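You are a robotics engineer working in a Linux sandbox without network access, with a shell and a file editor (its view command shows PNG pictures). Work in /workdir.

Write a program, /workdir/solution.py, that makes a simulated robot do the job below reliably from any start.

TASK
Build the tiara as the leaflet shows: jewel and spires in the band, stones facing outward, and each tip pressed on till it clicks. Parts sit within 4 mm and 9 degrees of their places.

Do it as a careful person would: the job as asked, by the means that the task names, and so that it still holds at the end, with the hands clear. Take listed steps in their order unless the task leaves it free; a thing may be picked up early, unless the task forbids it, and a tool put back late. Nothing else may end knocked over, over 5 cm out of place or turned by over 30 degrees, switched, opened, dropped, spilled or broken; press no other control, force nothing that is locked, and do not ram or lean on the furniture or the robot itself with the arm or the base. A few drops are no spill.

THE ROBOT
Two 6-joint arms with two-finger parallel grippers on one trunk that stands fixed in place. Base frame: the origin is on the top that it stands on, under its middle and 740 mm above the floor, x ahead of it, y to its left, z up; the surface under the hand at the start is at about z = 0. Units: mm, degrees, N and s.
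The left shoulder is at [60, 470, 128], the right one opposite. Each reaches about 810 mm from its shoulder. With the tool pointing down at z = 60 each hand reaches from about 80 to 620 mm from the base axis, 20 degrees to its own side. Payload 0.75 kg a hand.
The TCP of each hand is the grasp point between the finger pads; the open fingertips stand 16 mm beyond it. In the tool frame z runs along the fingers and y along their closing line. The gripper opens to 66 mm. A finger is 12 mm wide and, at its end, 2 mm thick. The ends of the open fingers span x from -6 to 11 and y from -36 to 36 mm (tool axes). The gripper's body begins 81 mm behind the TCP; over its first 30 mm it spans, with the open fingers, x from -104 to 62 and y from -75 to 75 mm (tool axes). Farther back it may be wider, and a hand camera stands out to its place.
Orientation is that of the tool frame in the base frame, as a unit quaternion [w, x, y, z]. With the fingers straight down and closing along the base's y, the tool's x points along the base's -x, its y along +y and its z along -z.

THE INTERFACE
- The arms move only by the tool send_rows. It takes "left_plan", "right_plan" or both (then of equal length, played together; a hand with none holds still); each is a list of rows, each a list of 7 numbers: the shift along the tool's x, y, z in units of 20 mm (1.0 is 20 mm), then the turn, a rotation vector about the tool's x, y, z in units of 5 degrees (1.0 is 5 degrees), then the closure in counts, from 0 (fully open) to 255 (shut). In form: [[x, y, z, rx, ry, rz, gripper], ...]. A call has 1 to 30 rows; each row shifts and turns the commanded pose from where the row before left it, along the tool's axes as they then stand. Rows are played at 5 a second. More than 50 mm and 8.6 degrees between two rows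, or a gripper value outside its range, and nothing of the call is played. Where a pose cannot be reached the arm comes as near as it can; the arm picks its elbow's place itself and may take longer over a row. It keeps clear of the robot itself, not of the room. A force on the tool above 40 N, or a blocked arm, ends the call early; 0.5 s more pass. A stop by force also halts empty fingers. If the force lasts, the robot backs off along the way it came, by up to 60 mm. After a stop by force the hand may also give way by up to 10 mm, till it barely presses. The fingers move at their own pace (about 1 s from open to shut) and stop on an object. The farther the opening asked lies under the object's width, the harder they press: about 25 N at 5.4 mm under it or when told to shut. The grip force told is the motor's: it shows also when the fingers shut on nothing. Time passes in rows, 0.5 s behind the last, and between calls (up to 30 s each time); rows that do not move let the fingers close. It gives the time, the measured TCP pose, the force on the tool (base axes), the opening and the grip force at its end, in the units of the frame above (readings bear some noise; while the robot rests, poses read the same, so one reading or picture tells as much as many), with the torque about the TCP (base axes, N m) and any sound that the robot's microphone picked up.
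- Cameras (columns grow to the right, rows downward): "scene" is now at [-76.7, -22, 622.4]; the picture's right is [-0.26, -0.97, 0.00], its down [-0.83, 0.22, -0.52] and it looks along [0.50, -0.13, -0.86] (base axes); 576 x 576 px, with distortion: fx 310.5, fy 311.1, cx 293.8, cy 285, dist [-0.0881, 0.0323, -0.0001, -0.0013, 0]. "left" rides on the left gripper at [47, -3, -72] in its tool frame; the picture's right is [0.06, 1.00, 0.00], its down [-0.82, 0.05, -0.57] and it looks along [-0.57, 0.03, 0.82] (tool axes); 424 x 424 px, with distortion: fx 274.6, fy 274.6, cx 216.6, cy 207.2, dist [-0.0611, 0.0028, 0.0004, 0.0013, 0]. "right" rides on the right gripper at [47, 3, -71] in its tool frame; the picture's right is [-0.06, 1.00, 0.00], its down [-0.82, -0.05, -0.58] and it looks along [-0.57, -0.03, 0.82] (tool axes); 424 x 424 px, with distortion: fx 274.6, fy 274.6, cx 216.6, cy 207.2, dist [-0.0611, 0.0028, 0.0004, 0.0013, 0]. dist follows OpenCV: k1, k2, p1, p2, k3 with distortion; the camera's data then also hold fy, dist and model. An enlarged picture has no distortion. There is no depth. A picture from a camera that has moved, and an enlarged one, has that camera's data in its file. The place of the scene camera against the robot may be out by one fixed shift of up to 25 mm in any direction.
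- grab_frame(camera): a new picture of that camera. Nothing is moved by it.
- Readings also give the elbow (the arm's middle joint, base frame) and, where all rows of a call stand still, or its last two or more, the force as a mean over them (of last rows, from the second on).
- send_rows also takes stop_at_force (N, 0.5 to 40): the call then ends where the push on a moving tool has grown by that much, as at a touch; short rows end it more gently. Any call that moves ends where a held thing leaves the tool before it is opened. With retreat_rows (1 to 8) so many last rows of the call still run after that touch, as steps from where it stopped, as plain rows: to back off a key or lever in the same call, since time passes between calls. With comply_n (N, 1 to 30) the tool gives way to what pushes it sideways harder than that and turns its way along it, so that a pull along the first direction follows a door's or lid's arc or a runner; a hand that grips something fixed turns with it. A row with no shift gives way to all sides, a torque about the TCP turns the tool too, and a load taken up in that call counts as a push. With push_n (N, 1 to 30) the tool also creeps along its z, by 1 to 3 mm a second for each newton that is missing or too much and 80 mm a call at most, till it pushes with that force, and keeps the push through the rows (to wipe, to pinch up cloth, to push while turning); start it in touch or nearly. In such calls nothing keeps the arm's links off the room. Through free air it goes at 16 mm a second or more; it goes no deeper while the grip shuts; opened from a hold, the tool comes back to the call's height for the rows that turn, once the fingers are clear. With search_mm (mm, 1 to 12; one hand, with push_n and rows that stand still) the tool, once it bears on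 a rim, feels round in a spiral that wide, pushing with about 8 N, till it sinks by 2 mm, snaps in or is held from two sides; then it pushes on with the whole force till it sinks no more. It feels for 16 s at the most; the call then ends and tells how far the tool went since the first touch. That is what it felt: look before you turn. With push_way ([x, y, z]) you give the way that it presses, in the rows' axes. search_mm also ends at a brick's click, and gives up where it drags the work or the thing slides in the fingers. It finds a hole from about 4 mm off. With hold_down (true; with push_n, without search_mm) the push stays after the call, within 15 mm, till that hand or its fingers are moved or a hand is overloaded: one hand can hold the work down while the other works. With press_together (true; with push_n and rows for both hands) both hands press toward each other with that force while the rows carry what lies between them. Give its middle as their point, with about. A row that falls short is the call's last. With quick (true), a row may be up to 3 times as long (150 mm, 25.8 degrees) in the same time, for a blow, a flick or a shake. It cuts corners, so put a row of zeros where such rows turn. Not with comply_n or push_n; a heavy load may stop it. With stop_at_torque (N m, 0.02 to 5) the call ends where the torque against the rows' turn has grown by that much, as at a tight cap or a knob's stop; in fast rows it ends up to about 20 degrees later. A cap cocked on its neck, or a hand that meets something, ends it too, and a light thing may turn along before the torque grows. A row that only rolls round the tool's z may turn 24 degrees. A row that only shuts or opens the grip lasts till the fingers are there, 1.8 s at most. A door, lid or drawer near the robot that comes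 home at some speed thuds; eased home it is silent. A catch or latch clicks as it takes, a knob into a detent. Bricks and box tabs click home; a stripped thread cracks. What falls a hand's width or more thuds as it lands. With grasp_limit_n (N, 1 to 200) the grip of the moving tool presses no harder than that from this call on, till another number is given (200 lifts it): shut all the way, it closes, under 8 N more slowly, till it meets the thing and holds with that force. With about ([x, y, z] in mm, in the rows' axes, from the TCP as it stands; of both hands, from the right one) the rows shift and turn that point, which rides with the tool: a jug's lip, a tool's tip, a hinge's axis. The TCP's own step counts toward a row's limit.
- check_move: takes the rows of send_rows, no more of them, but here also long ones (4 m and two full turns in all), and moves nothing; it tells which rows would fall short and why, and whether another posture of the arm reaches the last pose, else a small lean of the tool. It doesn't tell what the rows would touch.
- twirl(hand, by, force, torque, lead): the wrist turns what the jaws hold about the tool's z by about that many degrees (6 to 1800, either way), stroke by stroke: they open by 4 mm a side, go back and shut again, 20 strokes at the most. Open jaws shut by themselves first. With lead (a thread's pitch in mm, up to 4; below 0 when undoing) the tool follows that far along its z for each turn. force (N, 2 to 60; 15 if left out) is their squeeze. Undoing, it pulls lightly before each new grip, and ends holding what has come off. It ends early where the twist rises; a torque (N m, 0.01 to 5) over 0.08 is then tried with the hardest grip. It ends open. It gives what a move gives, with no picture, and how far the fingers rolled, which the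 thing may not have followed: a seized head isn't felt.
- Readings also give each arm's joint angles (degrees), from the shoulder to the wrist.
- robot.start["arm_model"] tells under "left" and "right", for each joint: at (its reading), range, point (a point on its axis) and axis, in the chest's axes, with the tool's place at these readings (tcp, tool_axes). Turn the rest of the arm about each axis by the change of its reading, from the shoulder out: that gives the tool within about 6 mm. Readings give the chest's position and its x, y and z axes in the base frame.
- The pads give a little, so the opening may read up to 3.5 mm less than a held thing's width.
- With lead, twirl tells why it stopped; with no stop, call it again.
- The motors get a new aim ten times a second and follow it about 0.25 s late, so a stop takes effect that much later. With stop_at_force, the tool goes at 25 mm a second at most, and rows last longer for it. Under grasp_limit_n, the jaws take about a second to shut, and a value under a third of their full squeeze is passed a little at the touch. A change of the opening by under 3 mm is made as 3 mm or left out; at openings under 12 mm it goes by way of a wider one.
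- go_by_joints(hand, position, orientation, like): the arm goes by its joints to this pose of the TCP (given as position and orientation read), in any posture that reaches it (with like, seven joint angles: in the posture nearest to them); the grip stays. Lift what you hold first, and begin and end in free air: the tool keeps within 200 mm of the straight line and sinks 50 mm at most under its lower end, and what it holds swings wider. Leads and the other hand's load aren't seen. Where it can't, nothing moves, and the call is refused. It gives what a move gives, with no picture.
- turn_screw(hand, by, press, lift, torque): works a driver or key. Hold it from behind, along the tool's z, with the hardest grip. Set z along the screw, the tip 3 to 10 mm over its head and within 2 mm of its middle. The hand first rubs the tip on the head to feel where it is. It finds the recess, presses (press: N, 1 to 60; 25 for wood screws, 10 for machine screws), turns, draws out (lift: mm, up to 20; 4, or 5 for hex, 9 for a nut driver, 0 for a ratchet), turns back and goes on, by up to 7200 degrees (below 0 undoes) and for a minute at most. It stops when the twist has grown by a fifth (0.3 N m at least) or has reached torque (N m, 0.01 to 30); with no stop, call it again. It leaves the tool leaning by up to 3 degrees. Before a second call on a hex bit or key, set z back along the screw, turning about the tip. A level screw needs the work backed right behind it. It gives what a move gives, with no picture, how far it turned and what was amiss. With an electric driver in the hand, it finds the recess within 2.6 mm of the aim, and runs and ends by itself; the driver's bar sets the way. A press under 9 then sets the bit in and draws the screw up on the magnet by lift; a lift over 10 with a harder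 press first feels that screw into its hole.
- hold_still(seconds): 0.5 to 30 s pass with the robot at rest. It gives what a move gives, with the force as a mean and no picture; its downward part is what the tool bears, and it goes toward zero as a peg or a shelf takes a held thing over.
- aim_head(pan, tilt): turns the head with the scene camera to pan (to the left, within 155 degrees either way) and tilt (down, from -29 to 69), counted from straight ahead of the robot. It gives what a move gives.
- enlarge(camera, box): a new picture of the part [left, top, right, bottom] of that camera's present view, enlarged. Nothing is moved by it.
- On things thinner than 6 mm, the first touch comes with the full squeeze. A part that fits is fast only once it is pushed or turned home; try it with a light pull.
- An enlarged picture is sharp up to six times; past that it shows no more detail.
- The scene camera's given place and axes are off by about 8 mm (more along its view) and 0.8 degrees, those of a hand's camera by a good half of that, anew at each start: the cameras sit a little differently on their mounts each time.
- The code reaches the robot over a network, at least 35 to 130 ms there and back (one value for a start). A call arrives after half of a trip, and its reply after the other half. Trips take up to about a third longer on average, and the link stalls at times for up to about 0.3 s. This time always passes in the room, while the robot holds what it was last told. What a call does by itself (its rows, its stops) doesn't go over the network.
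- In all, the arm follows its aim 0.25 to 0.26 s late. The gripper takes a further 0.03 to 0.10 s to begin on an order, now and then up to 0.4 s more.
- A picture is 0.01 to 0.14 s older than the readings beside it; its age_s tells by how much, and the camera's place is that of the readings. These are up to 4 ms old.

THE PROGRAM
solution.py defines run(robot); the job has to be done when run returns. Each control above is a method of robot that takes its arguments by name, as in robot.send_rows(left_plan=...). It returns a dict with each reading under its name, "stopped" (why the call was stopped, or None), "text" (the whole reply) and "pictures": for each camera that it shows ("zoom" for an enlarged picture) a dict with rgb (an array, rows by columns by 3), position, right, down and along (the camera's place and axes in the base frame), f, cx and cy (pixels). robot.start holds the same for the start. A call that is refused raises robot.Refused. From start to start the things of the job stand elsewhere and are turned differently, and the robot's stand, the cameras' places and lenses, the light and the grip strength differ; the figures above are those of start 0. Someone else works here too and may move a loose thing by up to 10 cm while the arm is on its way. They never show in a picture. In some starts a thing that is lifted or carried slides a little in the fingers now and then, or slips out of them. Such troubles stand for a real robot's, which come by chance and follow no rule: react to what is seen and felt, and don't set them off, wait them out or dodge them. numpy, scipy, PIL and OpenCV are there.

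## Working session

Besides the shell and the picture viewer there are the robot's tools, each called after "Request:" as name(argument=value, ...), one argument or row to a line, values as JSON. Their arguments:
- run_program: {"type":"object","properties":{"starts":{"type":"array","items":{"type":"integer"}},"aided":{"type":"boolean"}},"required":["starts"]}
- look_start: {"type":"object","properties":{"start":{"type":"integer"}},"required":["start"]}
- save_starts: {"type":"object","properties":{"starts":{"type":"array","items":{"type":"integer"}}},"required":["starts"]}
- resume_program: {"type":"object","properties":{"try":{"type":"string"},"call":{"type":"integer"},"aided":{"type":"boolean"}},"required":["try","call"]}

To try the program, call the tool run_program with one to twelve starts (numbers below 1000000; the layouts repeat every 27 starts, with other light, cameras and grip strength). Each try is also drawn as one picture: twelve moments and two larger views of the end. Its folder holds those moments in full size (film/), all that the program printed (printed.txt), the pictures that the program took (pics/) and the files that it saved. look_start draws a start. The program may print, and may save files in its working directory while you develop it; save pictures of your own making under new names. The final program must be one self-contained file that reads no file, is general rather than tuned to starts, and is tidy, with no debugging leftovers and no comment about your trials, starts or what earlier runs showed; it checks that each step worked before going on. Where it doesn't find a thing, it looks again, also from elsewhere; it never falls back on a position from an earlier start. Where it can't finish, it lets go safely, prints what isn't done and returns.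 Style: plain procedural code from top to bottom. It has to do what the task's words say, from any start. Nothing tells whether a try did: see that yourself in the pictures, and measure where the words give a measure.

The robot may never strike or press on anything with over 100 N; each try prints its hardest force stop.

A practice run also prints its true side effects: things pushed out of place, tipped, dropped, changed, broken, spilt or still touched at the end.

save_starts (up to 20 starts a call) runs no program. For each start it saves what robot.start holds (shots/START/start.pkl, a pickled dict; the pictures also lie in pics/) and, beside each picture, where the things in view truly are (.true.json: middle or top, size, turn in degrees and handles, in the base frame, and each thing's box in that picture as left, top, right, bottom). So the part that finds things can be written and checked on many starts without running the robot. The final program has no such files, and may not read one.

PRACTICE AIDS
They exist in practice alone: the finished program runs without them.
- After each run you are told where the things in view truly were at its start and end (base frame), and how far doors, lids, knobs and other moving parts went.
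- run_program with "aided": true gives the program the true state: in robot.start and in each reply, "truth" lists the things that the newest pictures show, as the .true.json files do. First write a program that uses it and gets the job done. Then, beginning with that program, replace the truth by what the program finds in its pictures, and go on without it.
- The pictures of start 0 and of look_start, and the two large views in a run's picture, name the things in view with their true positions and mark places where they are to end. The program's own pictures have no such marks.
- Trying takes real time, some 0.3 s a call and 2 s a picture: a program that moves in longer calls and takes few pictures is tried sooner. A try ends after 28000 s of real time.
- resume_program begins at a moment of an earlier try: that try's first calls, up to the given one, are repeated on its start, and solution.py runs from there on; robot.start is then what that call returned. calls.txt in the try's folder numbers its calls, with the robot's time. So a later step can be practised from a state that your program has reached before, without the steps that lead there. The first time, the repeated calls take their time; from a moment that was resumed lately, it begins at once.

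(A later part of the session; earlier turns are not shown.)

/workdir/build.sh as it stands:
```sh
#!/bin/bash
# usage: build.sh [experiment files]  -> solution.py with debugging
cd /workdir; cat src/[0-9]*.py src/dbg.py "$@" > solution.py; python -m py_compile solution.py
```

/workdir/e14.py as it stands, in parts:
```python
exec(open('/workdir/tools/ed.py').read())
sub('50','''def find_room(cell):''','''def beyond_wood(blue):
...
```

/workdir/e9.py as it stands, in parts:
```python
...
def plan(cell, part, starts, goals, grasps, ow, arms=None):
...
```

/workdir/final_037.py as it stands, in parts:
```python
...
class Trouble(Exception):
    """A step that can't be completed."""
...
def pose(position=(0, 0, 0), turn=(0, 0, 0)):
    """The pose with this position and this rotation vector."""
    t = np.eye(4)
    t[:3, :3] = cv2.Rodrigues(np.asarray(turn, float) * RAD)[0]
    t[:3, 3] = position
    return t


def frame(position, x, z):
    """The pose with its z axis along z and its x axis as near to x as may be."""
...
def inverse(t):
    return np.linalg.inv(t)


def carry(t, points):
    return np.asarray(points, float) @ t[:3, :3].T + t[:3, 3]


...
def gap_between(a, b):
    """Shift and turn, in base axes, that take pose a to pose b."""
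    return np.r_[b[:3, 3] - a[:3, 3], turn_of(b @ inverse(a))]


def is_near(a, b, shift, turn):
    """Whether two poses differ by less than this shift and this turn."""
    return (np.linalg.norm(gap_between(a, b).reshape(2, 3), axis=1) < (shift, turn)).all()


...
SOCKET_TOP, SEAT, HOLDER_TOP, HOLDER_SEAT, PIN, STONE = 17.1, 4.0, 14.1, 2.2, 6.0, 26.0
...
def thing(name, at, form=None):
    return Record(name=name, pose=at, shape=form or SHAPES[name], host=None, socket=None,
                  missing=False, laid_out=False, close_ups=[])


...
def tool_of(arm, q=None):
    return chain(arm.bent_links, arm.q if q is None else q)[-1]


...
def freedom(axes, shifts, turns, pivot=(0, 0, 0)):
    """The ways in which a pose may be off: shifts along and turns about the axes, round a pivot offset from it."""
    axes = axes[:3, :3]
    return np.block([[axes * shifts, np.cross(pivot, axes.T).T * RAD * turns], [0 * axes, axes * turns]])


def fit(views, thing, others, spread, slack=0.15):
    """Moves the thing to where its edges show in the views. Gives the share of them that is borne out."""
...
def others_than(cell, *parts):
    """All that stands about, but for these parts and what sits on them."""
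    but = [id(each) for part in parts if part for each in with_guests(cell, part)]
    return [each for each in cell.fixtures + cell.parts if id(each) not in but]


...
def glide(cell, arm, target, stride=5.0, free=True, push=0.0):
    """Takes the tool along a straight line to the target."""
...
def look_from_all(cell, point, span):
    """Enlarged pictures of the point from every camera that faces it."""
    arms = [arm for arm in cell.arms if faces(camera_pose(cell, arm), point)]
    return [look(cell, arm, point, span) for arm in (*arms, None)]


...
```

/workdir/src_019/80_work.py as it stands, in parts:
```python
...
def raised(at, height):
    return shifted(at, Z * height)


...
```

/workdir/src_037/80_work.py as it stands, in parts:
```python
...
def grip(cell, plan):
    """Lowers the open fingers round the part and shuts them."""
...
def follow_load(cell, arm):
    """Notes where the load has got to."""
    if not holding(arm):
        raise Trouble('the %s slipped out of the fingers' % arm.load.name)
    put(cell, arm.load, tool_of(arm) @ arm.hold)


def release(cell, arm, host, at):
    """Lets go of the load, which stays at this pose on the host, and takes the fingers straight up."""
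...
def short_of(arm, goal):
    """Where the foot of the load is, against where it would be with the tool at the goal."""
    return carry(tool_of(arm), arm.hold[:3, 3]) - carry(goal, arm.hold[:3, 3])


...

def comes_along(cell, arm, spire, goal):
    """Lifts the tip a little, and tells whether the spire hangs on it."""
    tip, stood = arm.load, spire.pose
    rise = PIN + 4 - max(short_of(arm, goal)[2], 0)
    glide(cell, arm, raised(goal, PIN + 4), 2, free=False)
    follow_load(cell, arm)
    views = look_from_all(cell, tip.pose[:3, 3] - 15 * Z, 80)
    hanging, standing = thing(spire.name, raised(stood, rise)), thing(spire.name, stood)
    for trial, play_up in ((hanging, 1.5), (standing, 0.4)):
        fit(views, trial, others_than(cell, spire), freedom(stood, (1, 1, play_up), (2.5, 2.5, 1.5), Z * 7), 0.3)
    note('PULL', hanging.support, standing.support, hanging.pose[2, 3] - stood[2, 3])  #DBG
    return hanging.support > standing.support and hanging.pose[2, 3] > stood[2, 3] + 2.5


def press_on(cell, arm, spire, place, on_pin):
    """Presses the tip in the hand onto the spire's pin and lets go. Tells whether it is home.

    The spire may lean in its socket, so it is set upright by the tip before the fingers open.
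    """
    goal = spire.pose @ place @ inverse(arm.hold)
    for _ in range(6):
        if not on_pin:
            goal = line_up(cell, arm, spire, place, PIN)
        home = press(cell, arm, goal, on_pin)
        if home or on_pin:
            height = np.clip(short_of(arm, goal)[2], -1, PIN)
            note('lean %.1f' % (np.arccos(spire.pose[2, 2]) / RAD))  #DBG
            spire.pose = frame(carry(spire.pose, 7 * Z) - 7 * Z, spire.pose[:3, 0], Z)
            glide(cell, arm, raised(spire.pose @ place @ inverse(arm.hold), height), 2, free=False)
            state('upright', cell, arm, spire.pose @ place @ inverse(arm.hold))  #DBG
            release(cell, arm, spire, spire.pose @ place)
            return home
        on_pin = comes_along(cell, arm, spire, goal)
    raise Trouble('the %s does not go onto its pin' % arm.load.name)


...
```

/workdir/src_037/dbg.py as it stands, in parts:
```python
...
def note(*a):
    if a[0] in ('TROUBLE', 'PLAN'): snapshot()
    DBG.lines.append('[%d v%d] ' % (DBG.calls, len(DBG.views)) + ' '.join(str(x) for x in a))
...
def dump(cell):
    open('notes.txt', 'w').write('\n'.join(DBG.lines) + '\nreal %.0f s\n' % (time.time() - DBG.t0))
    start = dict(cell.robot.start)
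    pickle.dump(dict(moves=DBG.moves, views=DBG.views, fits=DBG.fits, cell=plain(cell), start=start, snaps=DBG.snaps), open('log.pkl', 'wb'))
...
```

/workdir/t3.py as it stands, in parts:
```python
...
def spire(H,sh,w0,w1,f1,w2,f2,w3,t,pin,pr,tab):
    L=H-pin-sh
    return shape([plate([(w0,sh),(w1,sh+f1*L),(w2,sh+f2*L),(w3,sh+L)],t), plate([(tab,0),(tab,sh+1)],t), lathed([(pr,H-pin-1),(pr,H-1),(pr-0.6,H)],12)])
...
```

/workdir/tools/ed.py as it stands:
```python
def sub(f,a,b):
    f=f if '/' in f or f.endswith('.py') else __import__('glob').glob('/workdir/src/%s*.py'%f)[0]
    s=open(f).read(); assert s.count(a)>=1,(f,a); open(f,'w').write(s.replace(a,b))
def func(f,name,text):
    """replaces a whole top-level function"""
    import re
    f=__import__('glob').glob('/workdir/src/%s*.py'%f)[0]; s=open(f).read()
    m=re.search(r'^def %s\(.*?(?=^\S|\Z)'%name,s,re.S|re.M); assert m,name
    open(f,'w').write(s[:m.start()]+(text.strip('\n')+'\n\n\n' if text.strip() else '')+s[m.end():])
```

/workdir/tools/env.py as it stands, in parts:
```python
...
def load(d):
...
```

```bash
cd /workdir && export OMP_NUM_THREADS=1 && cat > /tmp/e.py <<'E'
exec(open('/workdir/tools/ed.py').read())
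func('80','comes_along','')
func('80','take','''
def upright(at):
    """The pose of a part that leans in its slot, once it is set upright."""
    return frame(carry(at, 7 * Z) - 7 * Z, at[:3, 0], Z)


def comes_along(cell, arm, host, rise, looseness):
    """Whether the pictures show that the host hangs on the load, about this far above where it stood."""
    views = look_from_all(cell, arm.load.pose[:3, 3] - 15 * Z, 80)
    hanging, standing = thing(host.name, raised(host.pose, rise)), thing(host.name, host.pose)
    for trial, play_up in ((hanging, 1.5), (standing, 0.4)):
        spread = freedom(host.pose, (1, 1, play_up), (2.5, 2.5, 1.5), Z * 7) * looseness
        fit(views, trial, others_than(cell, host), spread, 0.3)
    note('PULL', host.name, '%.0f %.0f rise %.1f of %.1f' % (hanging.support, standing.support, hanging.pose[2, 3] - host.pose[2, 3], rise), gap_between(host.pose, standing.pose))  #DBG
    return hanging.support > max(standing.support, 0) and hanging.pose[2, 3] > host.pose[2, 3] + 2.5


def take(cell, plan):
    """Grips the part and lifts it. If it sticks in its slot and lifts that too, it is set down again."""
    grip(cell, plan)
    arm, host = plan.arm, plan.arm.taken.host
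    if host and not is_near(plan.part.pose, upright(plan.part.pose), 1, 2):
        note('UPRIGHT', gap_between(plan.part.pose, upright(plan.part.pose)))  #DBG
        glide(cell, arm, upright(plan.part.pose) @ inverse(arm.hold), 2, free=False)
    down = tool_of(arm)
    glide(cell, arm, raised(down, 24), 4, free=False)
    follow_load(cell, arm)
    if host and comes_along(cell, arm, host, tool_of(arm)[2, 3] - down[2, 3] - 3, 2):
        glide(cell, arm, down, 2, free=False)
        release(cell, arm, host, down @ arm.hold)
        raise Trouble('the %s sticks in its slot' % plan.part.name)
''')
sub('80',"spire.pose = frame(carry(spire.pose, 7 * Z) - 7 * Z, spire.pose[:3, 0], Z)","spire.pose = upright(spire.pose)")
sub('80',"""        on_pin = comes_along(cell, arm, spire, goal)
""","""        rise = PIN + 4 - max(short_of(arm, goal)[2], 0)
        glide(cell, arm, raised(goal, PIN + 4), 2, free=False)
        follow_load(cell, arm)
        on_pin = comes_along(cell, arm, spire, rise, 1)
""")
E
python /tmp/e.py; sed -n '/^def press_on/,/^def sits_well/p' src/80_work.py
```

```text
def press_on(cell, arm, spire, place, on_pin):
    """Presses the tip in the hand onto the spire's pin and lets go. Tells whether it is home.

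    The spire may lean in its socket, so it is set upright by the tip before the fingers open.
    """
    goal = spire.pose @ place @ inverse(arm.hold)
    for _ in range(6):
        if not on_pin:
            goal = line_up(cell, arm, spire, place, PIN)
        home = press(cell, arm, goal, on_pin)
        if home or on_pin:
            height = np.clip(short_of(arm, goal)[2], -1, PIN)
            note('lean %.1f' % (np.arccos(spire.pose[2, 2]) / RAD))  #DBG
            spire.pose = upright(spire.pose)
            glide(cell, arm, raised(spire.pose @ place @ inverse(arm.hold), height), 2, free=False)
            state('upright', cell, arm, spire.pose @ place @ inverse(arm.hold))  #DBG
            release(cell, arm, spire, spire.pose @ place)
            return home
        rise = PIN + 4 - max(short_of(arm, goal)[2], 0)
        glide(cell, arm, raised(goal, PIN + 4), 2, free=False)
        follow_load(cell, arm)
        on_pin = comes_along(cell, arm, spire, rise, 1)
    raise Trouble('the %s does not go onto its pin' % arm.load.name)


def sits_well(cell, part):
```

Request:
save_starts(
  starts=[106],
)

```text
shots/106: start.pkl, pics/000_scene.true.json, pics/000_right.true.json, pics/000_left.true.json
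```

```bash
cd /workdir && mkdir -p runs/x106 && python - <<'E'
import pickle
s=pickle.load(open('shots/106/start.pkl','rb')); s.pop('truth',None); print(list(s)[:30])
pickle.dump(dict(start=s,snaps={}),open('runs/x106/log.pkl','wb'))
E
cat > /tmp/resume.py <<'E'
RESUME = ('x106', 403)
PRESSINGS = []
E
./build.sh /tmp/resume.py && sed -i 's/upright(plan.part.pose), 1, 2):/upright(plan.part.pose), 9, 20):/' solution.py && grep -n "9, 20" solution.py
```

```text
['stopped', 'text', 'time', 'left_position', 'left_orientation', 'left_force', 'left_moment', 'left_width', 'left_grip_force', 'left_joint angles', 'left_elbow', 'right_position', 'right_orientation', 'right_force', 'right_moment', 'right_width', 'right_grip_force', 'right_joint angles', 'right_elbow', 'chest position', 'chest axes', 'head pan, tilt', 'pictures', 'arm_model']
1939:    if host and not is_near(plan.part.pose, upright(plan.part.pose), 9, 20):
```

Request:
resume_program(
  try="037_start106",
  call=403,
)

```text
start 106: the program ran to its end; ended at 1568 s after 1501 calls; force stops 0; side effects: none; picture: runs/040_start106/film.png
truly, at the start (base frame, mm): tiara band middle [319.0, -165.0, 17.0], turned -90.0 degrees; front jewel middle [318.0, 76.0, 29.0], turned -92.0 degrees; shortest spire middle [318.0, -18.0, 33.0], turned -92.0 degrees; short spire middle [386.0, -21.0, 38.0], turned -92.0 degrees; medium spire middle [389.0, 73.0, 42.0], turned -92.0 degrees; tall spire middle [457.0, 71.0, 47.0], turned -92.0 degrees; tallest spire middle [324.0, 122.0, 53.0], turned -92.0 degrees; tall spire middle [458.0, 118.0, 47.0], turned -92.0 degrees; medium spire middle [387.0, 26.0, 42.0], turned -92.0 degrees; short spire middle [319.0, 29.0, 38.0], turned -92.0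 degrees; shortest spire middle [390.0, 120.0, 33.0], turned -92.0 degrees; crystal tip middle [418.0, -400.0, 15.0], turned -23.0 degrees; pearl tip middle [289.0, -495.0, 8.0], turned 93.0 degrees; crystal tip middle [196.0, -420.0, 7.0], turned 91.0 degrees; pearl tip middle [190.0, -193.0, 8.0], turned -132.0 degrees; crystal tip middle [424.0, -468.0, 7.0], turned 10.0 degrees
truly, at the end (base frame, mm): tiara band middle [290.0, -161.0, 17.0], turned -31.0 degrees; front jewel middle [253.0, -223.0, 32.0], turned -30.0 degrees; shortest spire middle [356.0, -190.0, 36.0], turned 57.0 degrees; short spire middle [224.0, -143.0, 40.0], turned -98.0 degrees; medium spire middle [226.0, -170.0, 45.0], turned -74.0 degrees; tall spire middle [285.0, -223.0, 50.0], turned -9.0 degrees; tallest spire middle [259.0, -213.0, 56.0], turned -31.0 degrees; tall spire middle [239.0, -195.0, 50.0], turned -53.0 degrees; medium spire middle [312.0, -221.0, 45.0], turned 14.0 degrees; short spire middle [337.0, -210.0, 40.0], turned 35.0 degrees; shortest spire middle [232.0, -117.0, 36.0], turned -119.0 degrees; crystal tip middle [418.0, -400.0, 15.0], turned -23.0 degrees; pearl tip middle [289.0, -495.0, 8.0], turned 93.0 degrees; crystal tip middle [196.0, -420.0, 7.0], turned 91.0 degrees; pearl tip middle [162.0, -139.0, 8.0], turned -134.0 degrees; crystal tip middle [424.0, -468.0, 7.0], turned 10.0 degrees
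Setback: the short spire sticks in its slot.
Setback: the short spire sticks in its slot.
Setback: the short spire sticks in its slot.
Setback: the short spire sticks in its slot.
Setback: no crystal tip was found.
Setback: no crystal tip was found.
Setback: no crystal tip was found.
Setback: no crystal tip was found.
Setback: no crystal tip was found.
Setback: no crystal tip was found.
Setback: no crystal tip was found.
Setback: no crystal tip was found.
Not done: crystal tip at socket 0, crystal tip at socket 2, crystal tip at socket -2, crystal tip at socket 4, crystal tip at socket -4, pearl tip at socket 1, pearl tip at socket -1, pearl tip at socket 3, pearl tip at socket -3.
```

```bash
cd /workdir; grep -E "PULL|UPRIGHT|PLAN|TROUBLE" runs/040_start106/notes.txt | cut -c1-220 | head -60; cat runs/040_start106/printed.txt | cut -c1-200 | head -30
```

```text
[660 v181] PLAN short spire left ease 4.2 opening 16 lean [35, 35] [381.38 -22.04  10.6 ] [ 228.18 -141.42   12.55]
[679 v188] PULL holder 210 -64 rise 16.7 of 13.5 [-1.68  0.6  -1.41 -0.96 -0.71  0.25]
[682 v188] TROUBLE the short spire sticks in its slot
[741 v243] PLAN short spire left ease 4.2 opening 16 lean [35, 35] [380.67 -23.51  10.61] [ 227.9  -141.44   12.66]
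[755 v249] PULL holder 207 14 rise 16.3 of 12.9 [-2.01  0.55  2.39 -1.31 -0.22  1.08]
[758 v249] TROUBLE the short spire sticks in its slot
[903 v353] PLAN short spire left ease 4.2 opening 16 lean [35, 35] [379.06 -24.25  10.73] [ 228.14 -141.32   12.77]
[925 v360] PULL holder 211 -63 rise 17.8 of 14.0 [-0.21  0.31 -0.38 -2.27 -0.31  1.4 ]
[928 v360] TROUBLE the short spire sticks in its slot
[987 v415] PLAN short spire left ease 4.2 opening 16 lean [35, 35] [379.83 -24.22  10.59] [ 227.93 -141.19   12.68]
[1005 v421] PULL holder 207 23 rise 17.2 of 13.3 [-1.51  2.22  3.19 -0.5   0.03  0.85]
[1008 v421] TROUBLE the short spire sticks in its slot
[1067 v476] PLAN short spire right ease 2.3 opening 16 lean [15, 14] [378.61 -23.95  10.6 ] [ 227.86 -141.21   12.72]
[1083 v482] PULL holder 3 335 rise 14.2 of 19.3 [-0.57  0.    0.89  0.17 -0.23 -0.07]
[1101 v491] PLAN shortest spire right ease 4.5 opening 16 lean [0, 0] [310.7  -25.79  10.38] [ 360.25 -187.79   12.61]
[1120 v497] PULL holder 7 334 rise 25.0 of 19.5 [-1.85 -1.12  0.84 -0.07  0.52 -0.63]
[1145 v509] PLAN shortest spire left ease 3.9 opening 16 lean [34, 35] [375.01 117.63  10.6 ] [ 235.92 -115.07   12.71]
[1169 v516] PULL holder 1 259 rise 15.2 of 19.4 [-1.33  1.45  0.79  0.23 -0.23  0.69]
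[1264 v586] TROUBLE no crystal tip was found
[1321 v643] TROUBLE no crystal tip was found
[1467 v752] TROUBLE no crystal tip was found
[1527 v810] TROUBLE no crystal tip was found
[1584 v867] TROUBLE no crystal tip was found
[1730 v976] TROUBLE no crystal tip was found
[1790 v1034] TROUBLE no crystal tip was found
[1847 v1091] TROUBLE no crystal tip was found
Setback: the short spire sticks in its slot.
Setback: the short spire sticks in its slot.
Setback: the short spire sticks in its slot.
Setback: the short spire sticks in its slot.
Setback: no crystal tip was found.
Setback: no crystal tip was found.
Setback: no crystal tip was found.
Setback: no crystal tip was found.
Setback: no crystal tip was found.
Setback: no crystal tip was found.
Setback: no crystal tip was found.
Setback: no crystal tip was found.
Not done: crystal tip at socket 0, crystal tip at socket 2, crystal tip at socket -2, crystal tip at socket 4, crystal tip at socket -4, pearl tip at socket 1, pearl tip at socket -1, pearl tip at soc
```

```bash
cd /workdir; wc -l src/*; cat src/80_work.py
```

```text
    99 src/00_head.py
    60 src/05_shapes.py
    71 src/06_parts.py
   193 src/10_arm.py
    91 src/20_cam.py
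   162 src/30_cal.py
   128 src/40_fit.py
   141 src/50_room.py
   403 src/55_find.py
   148 src/60_move.py
   286 src/65_plan.py
    81 src/70_setup.py
   320 src/80_work.py
   182 src/90_main.py
    79 src/dbg.py
  2444 total
# ---------------------------------------------------------------- taking and putting down

def holding(arm):
    return arm.grip == 255 and arm.opening > 1.2


def come_over(cell, planner):
    """Brings a hand over the part that the planner chooses, and checks the plan from there. Gives the plan."""
    for _ in range(4):
        plan = planner()
        if plan is None:
            return None
        arm, part, grasp = plan.arm, plan.part, plan.grasp
        note('PLAN', part.name, arm.name, 'ease %.1f' % plan.ease, 'opening', grasp.opening, 'lean', [int(np.arccos(-(t @ grasp.tool)[2, 2]) / RAD) for t in (plan.start, plan.goal)], plan.start[:3, 3], plan.goal[:3, 3])  #DBG
        park(cell, other_arm(cell, arm))
        travel(cell, arm, raised(plan.start @ grasp.tool, 30), grasp.opening + 8)
        if not find_again(cell, part, carry(plan.start @ grasp.tool, PAD)):
            raise Trouble('the %s is not where it was' % part.name)
        start = min(alike_poses(part, part.pose), key=lambda at: np.abs(gap_between(at, plan.start)[3:]).max())
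        cloud = cloud_of(others_than(cell, part))
        if np.abs(gap_between(start, plan.start)).max() < 14 and \
                best_pose(cell, arm, [start], grasp, cloud, min(plan.ease / 2, 1))[1] is not None:
            part.pose = plan.start = start
            return plan
    raise Trouble('the %s is hard to make out' % part.name)


def grip(cell, plan):
    """Lowers the open fingers round the part and shuts them."""
    arm, part = plan.arm, plan.part
    target = plan.start @ plan.grasp.tool
    ends = cloud_of(limbs(arm, joints_for(arm, target), plan.grasp.opening)[:2])
    target = raised(target, -np.clip((ends[:, 2] - ground(cell, ends)).min() - 0.3, 0, plan.grasp.sink))
    set_grip(cell, arm, plan.grasp.opening)
    glide(cell, arm, raised(target, 13))
    home_in(cell, arm, raised(target, 13), PAD, 0.9, 3)
    for _ in range(3):
        glide(cell, arm, target, 3, free=False)
        miss = np.linalg.norm(carry(tool_of(arm), PAD) - carry(target, PAD))
        if miss < 1.1:
            break
    state('at grasp', cell, arm, target)  #DBG
    if miss > 3.5:
        raise Trouble('the fingers did not get round the %s' % part.name)
    play(cell, arm, [arm.aim] * 7, 0, grasp_limit_n=plan.grasp.squeeze)
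    state('shut', cell, arm, target)  #DBG
    if not holding(arm):
        cell.duds.append(carry(part.pose, part.shape.middle))
        raise Trouble('the fingers missed the %s' % part.name)
    arm.load, arm.hold = part, inverse(target) @ part.pose
    arm.hold[[0, 2], 3] = (inverse(tool_of(arm)) @ part.pose)[[0, 2], 3]
    arm.taken = Record(host=part.host, pose=part.pose, tool=tool_of(arm))
    part.host, part.close_ups = None, []


def upright(at):
    """The pose of a part that leans in its slot, once it is set upright."""
    return frame(carry(at, 7 * Z) - 7 * Z, at[:3, 0], Z)


def comes_along(cell, arm, host, rise, looseness):
    """Whether the pictures show that the host hangs on the load, about this far above where it stood."""
    views = look_from_all(cell, arm.load.pose[:3, 3] - 15 * Z, 80)
    hanging, standing = thing(host.name, raised(host.pose, rise)), thing(host.name, host.pose)
    for trial, play_up in ((hanging, 1.5), (standing, 0.4)):
        spread = freedom(host.pose, (1, 1, play_up), (2.5, 2.5, 1.5), Z * 7) * looseness
        fit(views, trial, others_than(cell, host), spread, 0.3)
    note('PULL', host.name, '%.0f %.0f rise %.1f of %.1f' % (hanging.support, standing.support, hanging.pose[2, 3] - host.pose[2, 3], rise), gap_between(host.pose, standing.pose))  #DBG
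    return hanging.support > max(standing.support, 0) and hanging.pose[2, 3] > host.pose[2, 3] + 2.5


def take(cell, plan):
    """Grips the part and lifts it. If it sticks in its slot and lifts that too, it is set down again."""
    grip(cell, plan)
    arm, host = plan.arm, plan.arm.taken.host
    if host and not is_near(plan.part.pose, upright(plan.part.pose), 1, 2):
        note('UPRIGHT', gap_between(plan.part.pose, upright(plan.part.pose)))  #DBG
        glide(cell, arm, upright(plan.part.pose) @ inverse(arm.hold), 2, free=False)
    down = tool_of(arm)
    glide(cell, arm, raised(down, 24), 4, free=False)
    follow_load(cell, arm)
    if host and comes_along(cell, arm, host, tool_of(arm)[2, 3] - down[2, 3] - 3, 2):
        glide(cell, arm, down, 2, free=False)
        release(cell, arm, host, down @ arm.hold)
        raise Trouble('the %s sticks in its slot' % plan.part.name)


def follow_load(cell, arm):
    """Notes where the load has got to."""
    if not holding(arm):
        raise Trouble('the %s slipped out of the fingers' % arm.load.name)
    put(cell, arm.load, tool_of(arm) @ arm.hold)


def release(cell, arm, host, at):
    """Lets go of the load, which stays at this pose on the host, and takes the fingers straight up."""
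    part = arm.load
    follow_load(cell, arm)
    set_grip(cell, arm, arm.opening + 8.5)
    top = carry(part.pose, part.shape.points)[:, 2].max()
    arm.load, part.host = None, host
    put(cell, part, at)
    glide(cell, arm, raised(tool_of(arm), max(top + 12 - carry(tool_of(arm), PAD)[2], 12)), free=False)


def put_down(cell, arm, goal):
    """Sets the load down on the table or on a mat."""
    travel(cell, arm, raised(goal, 22) @ inverse(arm.hold))
    follow_load(cell, arm)
    glide(cell, arm, raised(goal, 6) @ inverse(arm.hold))
    glide(cell, arm, raised(goal, -0.5) @ inverse(arm.hold), 2, free=False)
    state('put down', cell, arm, goal @ inverse(arm.hold))  #DBG
    release(cell, arm, None, goal)


def lay_out(cell, part):
    """Takes a loose part to a handy place, or else makes room round it."""
    DBG.tag = 'lay out'  #DBG
    plan = come_over(cell, lambda: plan_clearing(cell, part))
    if plan is None:
        cell.duds.append(carry(part.pose, part.shape.middle))
        raise Trouble('a %s lies where it cannot be gripped' % part.name)
    take(cell, plan)
    if plan.arm.taken.host:
        put_in_holder(cell, plan.arm, plan.goal)
    else:
        put_down(cell, plan.arm, plan.goal)
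        plan.part.laid_out = True


# ---------------------------------------------------------------- joining

def find_in_hand(cell, arm, views, guesses):
    """Notes how the load sits in the fingers. Each guess is how far it has slid down, and a share of its leeway."""
    part, tool = arm.load, tool_of(arm)
    turns = (1.5, 4 if part.name in TIPS else 2, 1.5)
    spread = freedom(tool, (1, 0.4, 1), turns, carry(tool, PAD) - part.pose[:3, 3])
    showing = [view for view in views if len(visible_edges(view, part, others_than(cell, part))) > 20]
    if len(showing) == 1:      # one picture doesn't tell how far away the part's foot is
        depth = unit((part.pose[:3, 3] - showing[0].pose[:3, 3]) @ spread[:3])
        spread = spread - np.outer(spread @ depth, depth)
    trials = [thing(part.name, raised(part.pose, -drop)) for drop, _ in guesses]
    scores = [fit(views, trial, others_than(cell, part), spread * share, 0.04) - share / 100 - drop / 300
              for trial, (drop, share) in zip(trials, guesses)]
    if max(scores) < 0.3:
        raise Trouble('the %s is not held as it was' % part.name)
    part.pose = trials[np.argmax(scores)].pose
    arm.hold = inverse(tool) @ part.pose


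def line_up(cell, arm, host, place, entry):
    """Holds the load just over its place on the host, going by pictures of both. Gives the tool's pose at that place.

    The place is given in the host's frame; entry is how far above it the load first meets the host.
    """
    goal = host.pose @ place @ inverse(arm.hold)
    if np.abs(gap_between(tool_of(arm), raised(goal, entry + 8))).max() > 8:
        travel(cell, arm, raised(goal, entry + 16))
    glide(cell, arm, raised(goal, entry + 8))
    for turn in range(7):
        follow_load(cell, arm)
        views = look_from_all(cell, carry(host.pose @ place, Z * (entry + 3)), 64)
        spread = leeway(host, 1, 0.4) if host.name in SPIRES else \
            freedom(host.pose, (1.2, 1.2, 0.2), (0.05, 0.05, 0.6)) * (0.4 if turn else 1)
        if not refit(cell, views, host, spread, 0.3, 0.3):
            raise Trouble('the %s is not where it was' % host.name)
        for view in views:
            view.pose = view.pose @ pose((*-view.slip, 0))
        find_in_hand(cell, arm, views, [(0, 0.4), (0, 1.5), (4, 2)] if turn else [(0, 1), (0, 3), (4, 2), (9, 2)])
        goal = host.pose @ place @ inverse(arm.hold)
        miss, tilt = short_of(arm, goal), np.linalg.norm(gap_between(tool_of(arm), goal)[3:])
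        note('line up', turn, miss, 'tilt %.1f' % tilt)  #DBG
        if turn and miss[2] < entry + 5.5 and np.hypot(*miss[:2]) < 0.6 + turn / 10 and tilt < 2 + turn / 2:
            break
        if np.hypot(*miss[:2]) + tilt / 3 < 4.5:
            glide(cell, arm, raised(goal, entry + 3.5))
            home_in(cell, arm, raised(goal, entry + 3.5), arm.hold[:3, 3], 0.5, 4)
        elif best_pose(cell, arm, [goal], Record(tool=np.eye(4), opening=arm.opening),
                       obstacles(cell, arm), -0.9)[1] is None:
            raise Trouble('the %s has slid too far in the fingers' % arm.load.name)
        else:
            glide(cell, arm, raised(goal, entry + 8))
    return goal


def short_of(arm, goal):
    """Where the foot of the load is, against where it would be with the tool at the goal."""
    return carry(tool_of(arm), arm.hold[:3, 3]) - carry(goal, arm.hold[:3, 3])


def insert(cell, arm, host, place, entry):
    """Slides the tab of the load into a slot of the host and lets go."""
    for _ in range(5):
        goal = line_up(cell, arm, host, place, entry)
        glide(cell, arm, raised(goal, entry - 6), 2, free=False)
        state('entered', cell, arm, goal)  #DBG
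        if short_of(arm, goal)[2] < entry - 2:
            for push, gap in ((0, 1.3), (5, 1.3), (10, 3)):
                glide(cell, arm, raised(goal, -1.2), 2, free=False, push=push)
                state('down %d' % push, cell, arm, goal)  #DBG
                if short_of(arm, goal)[2] < gap:
                    release(cell, arm, host, host.pose @ place)
                    return
        glide(cell, arm, raised(goal, entry + 10), 3, free=False)
    raise Trouble('the %s does not go into its slot' % arm.load.name)


def put_in_holder(cell, arm, at):
    """Stands the load in the free holder that is at this pose, either way round."""
    holder = min(free_holders(cell), key=lambda each: np.linalg.norm(each.pose[:3, 3] - at[:3, 3]))
    place = pose(Z * HOLDER_SEAT, Z * 180 * (holder.pose[:3, 0] @ at[:3, 0] < 0))
    insert(cell, arm, holder, place, HOLDER_TOP - HOLDER_SEAT)


def press(cell, arm, goal, on_pin):
    """Sets the tip on the pin and presses it down, ever harder, till it clicks. Tells whether it is home."""
    cell.sounds, aside, height = '', np.zeros(3), min(PIN - 0.8, short_of(arm, goal)[2])
    for push in (0, *range(0, 45, 4)):
        glide(cell, arm, shifted(goal, aside + Z * height), 2, free=False, push=push)
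        miss = short_of(arm, goal)
        note('press', '%.1f' % height, push, miss, 'F', arm.force, 'w', arm.opening)  #DBG
        if 'snap' in cell.sounds or 'click' in cell.sounds:
            return True
        if np.hypot(*miss[:2]) > 4 or miss[2] < -1.5 or not on_pin and push >= 20 and miss[2] > PIN - 1.2:
            return False
        height = min(height, miss[2] - 1.2)
        aside[:2] = np.clip(aside[:2] - 0.5 * miss[:2], -2.5, 2.5)
    return on_pin and miss[2] < 1.2


def press_on(cell, arm, spire, place, on_pin):
    """Presses the tip in the hand onto the spire's pin and lets go. Tells whether it is home.

    The spire may lean in its socket, so it is set upright by the tip before the fingers open.
    """
    goal = spire.pose @ place @ inverse(arm.hold)
    for _ in range(6):
        if not on_pin:
            goal = line_up(cell, arm, spire, place, PIN)
        home = press(cell, arm, goal, on_pin)
        if home or on_pin:
            height = np.clip(short_of(arm, goal)[2], -1, PIN)
            note('lean %.1f' % (np.arccos(spire.pose[2, 2]) / RAD))  #DBG
            spire.pose = upright(spire.pose)
            glide(cell, arm, raised(spire.pose @ place @ inverse(arm.hold), height), 2, free=False)
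            state('upright', cell, arm, spire.pose @ place @ inverse(arm.hold))  #DBG
            release(cell, arm, spire, spire.pose @ place)
            return home
        rise = PIN + 4 - max(short_of(arm, goal)[2], 0)
        glide(cell, arm, raised(goal, PIN + 4), 2, free=False)
        follow_load(cell, arm)
        on_pin = comes_along(cell, arm, spire, rise, 1)
    raise Trouble('the %s does not go onto its pin' % arm.load.name)


def sits_well(cell, part):
    """Whether the pictures show the part at the pose noted for it."""
    before = part.pose
    seen = refit(cell, look_at_part(cell, part), part, leeway(part, 1, 1.2), 0.3, 0.3)
    note('SITS', seen, gap_between(before, part.pose))  #DBG
    return seen and is_near(before, part.pose, 3.5, 7)


def stand_up(cell, part, socket):
    """Puts a flat part that can't go into this socket as it is into a free holder, or lays it down to be stood up."""
    DBG.tag = 'stand up'  #DBG
    plan = come_over(cell, lambda: plan_reseating(cell, part, socket) if part.host else plan_standing_up(cell, part))
    if plan:
        take(cell, plan)
        put_in_holder(cell, plan.arm, plan.goal)
    elif part.host:
        raise Trouble('a %s stands out of reach' % part.name)
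    else:
        lay_out(cell, part)


def build_in(cell, name, socket):
    """Puts a jewel or a spire of this kind into this socket of the band."""
    for _ in range(7):
        DBG.tag = '%s %s' % (name, socket)  #DBG
        plan = come_over(cell, lambda: plan_insertion(cell, name, socket))
        if plan:
            take(cell, plan)
            insert(cell, plan.arm, cell.band, SOCKETS[socket] @ pose(Z * SEAT), SOCKET_TOP - SEAT)
            if not sits_well(cell, plan.part):
                raise Trouble('the %s does not sit in its socket' % name)
            plan.part.socket = socket
            return
        if not loose(cell, name):
            raise Trouble('no %s was found' % name)
        stand_up(cell, min(loose(cell, name), key=lambda part: part.host is not None), socket)
    raise Trouble('no way was found to put a %s in' % name)


def crown(cell, name, socket):
    """Presses a tip of this kind onto the spire in this socket."""
    spire = built_in(cell, SPIRES[abs(socket)], socket)
    for _ in range(5):
        perched = [tip for tip in loose(cell, name) if tip.host is spire]
        tips = perched or [tip for tip in loose(cell, name) if tip.host is None]
        if not tips:
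            raise Trouble('no %s was found' % name)
        tip = best_tip(cell, tips, spire)
        DBG.tag = '%s %s' % (name, socket)  #DBG
        plan = come_over(cell, lambda: plan_move(cell, tip, [seat_on(spire)], 0.3 if perched or tip.laid_out else 2))
        if plan:
            (grip if perched else take)(cell, plan)
            spin = azimuth_of((inverse(spire.pose) @ (plan.start if perched else plan.goal))[:3, 0])
            place = pose(Z * (HEIGHTS[spire.name] - PIN), Z * spin)
            if not press_on(cell, plan.arm, spire, place, bool(perched)):
                raise Trouble('the %s did not click' % name)
            if not sits_well(cell, tip):
                raise Trouble('the %s does not sit on its spire' % name)
            tip.socket = socket
            return
        if not perched:
            lay_out(cell, tip)
    raise Trouble('no way was found to put a %s on' % name)
```

```bash
cd /workdir; cat src/90_main.py; cat src/dbg.py; cat build.sh final.sh resume.sh
```

```text
# ---------------------------------------------------------------- the job

PATCHES = [np.array([x, y, 5.0]) for y in (160, -5, -170, -335, -500) for x in (150, 300, 450)]


def steps_left(cell, steps=INSERTIONS + PRESSINGS):
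    return [step for step in steps if not built_in(cell, *step)]


def watch(cell, arm, point, distance, leans):
    """Takes the arm to where its camera faces the point. Tells whether there is such a place."""
    cloud, bearing = obstacles(cell, arm), azimuth_of(arm.links[0][:3, 3] - point)
    for lean in leans:
        for turn in (0, 40, -40, 90, -90, 150, -150):
            target = facing(arm, point, bearing + turn, lean, distance, 0.3)
            if feasible(cell, arm, target, cloud, FULL_OPENING, 20) is not None:
                travel(cell, arm, target, FULL_OPENING)
                return True
    return False


def search(cell):
    """Pictures of the whole table from the hands' cameras. It ends with a hand near the band."""
    views = []
    for arm, patches in ((cell.left, PATCHES[:6]), (cell.right, PATCHES[6:])):
        for point in patches:
            if watch(cell, arm, point, 250, (-25, -10, 10)):
                views.append(look(cell, arm, point, 230))
        park(cell, arm)
    if not cell.band.missing:
        watch(cell, cell.right, cell.band.pose[:3, 3] + 50 * Z, 230, (20, 5, -10))
    return views


def follow_mats(cell):
    """Checks where the mats lie."""
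    loosen_mats(cell, (3, 3, 3))
    if not all([calibrate(cell, look(cell, None, mat[:3, 3], 330)) for mat in cell.mats]):
        state, covariance = cell.state, cell.covariance
        loosen_mats(cell, (20, 20, 20))
        if not find_mats(cell):
            use_state(cell, state)
            cell.covariance = covariance
    lay_out_mats(cell)


def find_parts(cell, views):
    """Notes where all the parts are. Tells whether none is lacking."""
    if not find_band(cell, views):
        return False
    find_flat_parts(cell, views)
    find_tips(cell, views)
    return not any(part.missing for part in cell.parts) and not any(lack_of(cell, name) for name in TIPS)


def take_stock(cell):
    """Looks at the whole table with the arms out of the way, and from elsewhere if a part is lacking."""
    DBG.tag = 'stock'  #DBG
    for arm in cell.arms:
        park(cell, arm)
    follow_mats(cell)
    views = [look(cell, None, point, 230) for point in PATCHES]
    if not find_parts(cell, views) or cell.setbacks in (2, 5):
        note('LACK', [p.name for p in cell.parts if p.missing], [lack_of(cell, name) for name in TIPS])  #DBG
        find_parts(cell, views + search(cell))
        note('LACK', [p.name for p in cell.parts if p.missing], [lack_of(cell, name) for name in TIPS])  #DBG
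    if cell.band.missing:
        raise Trouble('the band was not found')


def choose_site(cell):
    """The pose of the band, flat on its mat, at which the tiara is easiest to build."""
    mat = cell.mats[BAND_MAT]
    sites = [pose(carry(mat, (x, y, 0.1)), Z * azimuth)
             for x, y in ((-18, 12), (8, 12), (-18, -12)) for azimuth in range(165, 256, 15)]
    return max(sites, key=lambda site: ease_of_building(cell, site))


def band_lies_well(cell):
    """Whether the band lies flat, at its site or where the rest is about as easy to build."""
    band = cell.band
    flat = band.pose[2, 2] > 0.999 and np.ptp(ground(cell, cloud_of([band]))) == 0
    return flat and (is_near(band.pose, cell.site, 10, 8) or with_guests(cell, band)[1:]
                     and ease_of_building(cell, band.pose) > ease_of_building(cell, cell.site) - 1.5)


def set_up_band(cell):
    """Clears the band's site of loose parts, and sets the band there so that both arms can work on it."""
    note('SITE', cell.site[:3, 3], azimuth_of(cell.site[:3, 0]), ease_of_building(cell, cell.site))  #DBG
    for part in others_than(cell, cell.band):
        for _ in range(3):
            if part.name in TIPS + FLATS and part.host is None and not part.missing \
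                    and np.linalg.norm(carry(part.pose, part.shape.middle) - cell.site[:3, 3]) < BAND_ROOM:
                lay_out(cell, part)
    DBG.tag = 'band'  #DBG
    plan = come_over(cell, lambda: plan_move(cell, cell.band, [cell.site]))
    if plan is None:
        raise Trouble('the band cannot be moved to its mat')
    take(cell, plan)
    put_down(cell, plan.arm, plan.goal)
    park(cell, plan.arm)
    if not refit(cell, look_from_all(cell, cell.site[:3, 3], 230), cell.band,
                 freedom(cell.site, (2, 2, 0.2), (0.1, 0.1, 2)), 0.3, 0.3):
        raise Trouble('the band is not where it was put')


def let_go(cell, arm):
    """Leaves what the hand still holds on its spire, or puts it back into its holder, or else down on the table."""
    part = arm.load
    if part is None:
        return
    if not holding(arm):
        arm.load, part.missing = None, True
        if part is not cell.band:
            put(cell, part, NOWHERE)
    elif arm.taken.host and arm.taken.host.name in SPIRES:
        release(cell, arm, arm.taken.host, arm.taken.pose)
    elif arm.taken.host and arm.taken.host.name == 'holder':
        arm.taken.host = None
        put_in_holder(cell, arm, arm.taken.pose)
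    else:
        at, cloud = arm.taken.tool @ arm.hold, obstacles(cell, arm)
        middle = carry(at, part.shape.middle)
        spots = [] if part is cell.band else [middle] + free_spots(cell, part, middle * [1, 1, 0], 400)
        goals = [raised(shifted(at, (spot - middle) * [1, 1, 0]), ground(cell, spot) - lowest(part, at))
                 for spot in spots]
        put_down(cell, arm, next((goal for goal in goals if feasible(
            cell, arm, raised(goal, 3) @ inverse(arm.hold), cloud, margin=0.5) is not None), arm.taken.pose))


def build(cell):
    """Puts in the jewel and the spires, or once they are in, presses the tips on, in the leaflet's order."""
    if cell.site is None:
        cell.site = choose_site(cell)
    if not band_lies_well(cell) and not (cell.setbacks >= 4 and cell.band.pose[2, 2] > 0.999):
        set_up_band(cell)
    for name, socket in steps_left(cell, INSERTIONS) or steps_left(cell):
        (crown if name in TIPS else build_in)(cell, name, socket)
        cell.setbacks = 0


def withdraw(cell, arm):
    """Puts down what the hand holds and takes the arm out of the way."""
    for _ in range(3):
        try:
            let_go(cell, arm)
            park(cell, arm)
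            return
        except (Trouble, cell.robot.Refused) as trouble:
            print('Setback: %s.' % trouble)
    print('The %s hand could not be taken clear.' % arm.name)


def run(robot):
    cell = Record(robot=robot, scene_given=picture_pose(robot.start['pictures']['scene']), band=None, site=None,
                  parts=[], walls=[], backdrop=[], duds=[], sounds='', setbacks=0)
    cell.left, cell.right = cell.arms = [make_arm(robot, 'left'), make_arm(robot, 'right')]
    restore(cell)  #DBG
    for _ in range(30):
        try:
            if cell.band is None:
                get_ready(cell)
            for arm in cell.arms:
                let_go(cell, arm)
            take_stock(cell)
            if not steps_left(cell) or cell.setbacks >= 8:
                break
            build(cell)
        except (Trouble, robot.Refused) as trouble:
            note('TROUBLE', trouble)  #DBG
            if cell.band: look_from_all(cell, carry(tool_of(cell.last), PAD), 90)  #DBG
            print('Setback: %s.' % trouble)
            cell.setbacks += 1
            if cell.setbacks > 11:
                break
    if cell.band is not None:
        for arm in cell.arms:
            withdraw(cell, arm)
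    left = ['%s at socket %s' % step for step in steps_left(cell)]
    print('Not done: %s.' % ', '.join(left) if left else 'The tiara is built.')


import pickle, time
np.set_printoptions(precision=2, suppress=True, linewidth=200)
DBG = Record(moves=[], views=[], lines=[], tag='', calls=0, t0=time.time(), keep=True)
def note(*a):
    if a[0] in ('TROUBLE', 'PLAN'): snapshot()
    DBG.lines.append('[%d v%d] ' % (DBG.calls, len(DBG.views)) + ' '.join(str(x) for x in a))
def log_move(cell, arm, reply):
    cell.last = arm
    DBG.moves.append(dict(call=DBG.calls, tag=DBG.tag, arm=arm.name, aim=arm.aim.copy(), q=arm.q.copy(), bias=arm.bias.copy(), tool=tool_of(arm), force=arm.force, opening=arm.opening, time=reply['time'], grip_force=reply[arm.name + '_grip_force'], extra={k: v for k, v in reply.items() if k != 'text' and not k.startswith(('left', 'right', 'chest', 'head ', 'pictures', 'time'))}))
    if reply['stopped']: note('STOP', reply['stopped'])
    for line in reply['text'].split('\n'):
        if not line.startswith(('left', 'right', 'chest', 'head ', 'time')): note('TEXT', line)
def log_view(cell, view):
    view.index = len(DBG.views)
    DBG.views.append(dict(call=DBG.calls, tag=DBG.tag, arm=view.arm and view.arm.name, f=view.f, centre=view.centre, q=view.q, pose=view.pose.copy(), opening=view.arm and view.arm.opening, arms=[(a.q.copy(), a.opening) for a in cell.arms], mount=view.arm and view.arm.mount.copy()))
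    DBG.views[-1]['png'] = cv2.imencode('.jpg', view.rgb.astype(np.uint8)[:, :, ::-1], [cv2.IMWRITE_JPEG_QUALITY, 98, cv2.IMWRITE_JPEG_SAMPLING_FACTOR, cv2.IMWRITE_JPEG_SAMPLING_FACTOR_444])[1]
def plain(x):
    if isinstance(x, Record): return {k: plain(v) for k, v in vars(x).items() if k not in ('robot', 'reply', 'shape', 'rgb', 'gradients', 'screens', 'backdrop', 'last', 'last_fit', 'close_ups')} | {'__rec': 1}
    if isinstance(x, (list, tuple)): return [plain(v) for v in x]
    return x
def dump(cell):
    open('notes.txt', 'w').write('\n'.join(DBG.lines) + '\nreal %.0f s\n' % (time.time() - DBG.t0))
    start = dict(cell.robot.start)
    pickle.dump(dict(moves=DBG.moves, views=DBG.views, fits=DBG.fits, cell=plain(cell), start=start, snaps=DBG.snaps), open('log.pkl', 'wb'))
DBG.fits = []
def log_fit(views, thing, indices, fitness, start, slack):
    DBG.last_fit = dict(views=[v.index for v in views], poses=[v.pose.copy() for v in views], name=getattr(thing, 'name', ''), pose=thing.pose.copy(), start=start, points=[carry(thing.pose, thing.shape.points[i]).astype(np.float32) for i in indices], fitness=fitness.astype(np.float16), slack=slack)
    if DBG.last_fit['name'] in TIPS and __import__('sys')._getframe(2).f_code.co_name == 'fit_resting_tip':
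        thing.last_fit = DBG.last_fit; return
    DBG.fits.append(DBG.last_fit)
    if DBG.keep: note('fit', len(DBG.fits) - 1, DBG.last_fit['name'], 'views', DBG.last_fit['views'], 'n', [len(i) for i in indices], 'score %.2f' % fitness.mean(), 'moved', gap_between(start, thing.pose), 'slack %.2f' % np.abs(slack).max())
def state(tag, cell, arm, target):
    note(tag, 'err', gap_between(target, tool_of(arm)), 'F', arm.force, 'w', arm.opening, cell.reply[arm.name + '_grip_force'], 'q', arm.q.round())

DBG.snaps = {}
RESUME = None
class Saver(pickle.Pickler):
    def persistent_id(self, x):
        if isinstance(x, Counted): return 'robot'
        if x is getattr(DBG.cell, 'reply', 0): return 'reply'
        if isinstance(x, Record):
            if hasattr(x, 'rgb'): return 'view'
            return next((k for k, v in SHAPES.items() if v is x), None)
class Loader(pickle.Unpickler):
    def persistent_load(self, k):
        return SHAPES.get(k)
def snapshot():
    import io
    f = io.BytesIO(); Saver(f).dump(DBG.cell); DBG.snaps[DBG.calls] = f.getvalue()
def restore(cell):
    import io
    DBG.cell = cell
    if RESUME:
        robot = cell.robot
        if RESUME[1] in DBG.old.get('snaps', ()):
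            vars(cell).update(vars(Loader(io.BytesIO(DBG.old['snaps'][RESUME[1]])).load())); cell.robot = robot
            for part in cell.parts: part.close_ups = []
            cell.backdrop = getattr(cell, 'backdrop', [])
        else:
            take_reply(cell, robot.hold_still(seconds=0.5))
            for arm in cell.arms:
                arm.aim = aim_for(arm, arm.q, 0, 0); align_aim(cell, arm)
class Counted:
    def __init__(self, robot):
        self.robot, self.start, self.Refused = robot, robot.start, robot.Refused
    def __getattr__(self, name):
        def call(**options):
            DBG.calls += 1
            return getattr(self.robot, name)(**options)
        return call
_run = run
def run(robot):
    robot = Counted(robot)
    if RESUME:
        DBG.old = pickle.load(open('/workdir/runs/%s/log.pkl' % RESUME[0], 'rb')); robot.start = DBG.old['start']; DBG.calls = RESUME[1]
    try:
        _run(robot)
    finally:
        dump(DBG.cell)
#!/bin/bash
# usage: build.sh [experiment files]  -> solution.py with debugging
cd /workdir; cat src/[0-9]*.py src/dbg.py "$@" > solution.py; python -m py_compile solution.py
#!/bin/bash
# builds the tidy program: final.sh [out]
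cd /workdir; python - "${1:-solution.py}" <<'P'
import glob,re,sys
s='\n\n\n'.join(''.join(l for l in open(f) if '#DBG' not in l).strip('\n') for f in sorted(glob.glob('src/[0-9]*.py')))+'\n'
s=re.sub(r'\n{4,}','\n\n\n',s)
open(sys.argv[1],'w').write(s); compile(s,'solution.py','exec')
P
#!/bin/bash
# usage: resume.sh RUN CALL -> solution.py that goes on from there
cd /workdir; echo "RESUME = ('$1', $2)" > /tmp/resume.py; ./build.sh /tmp/resume.py
```

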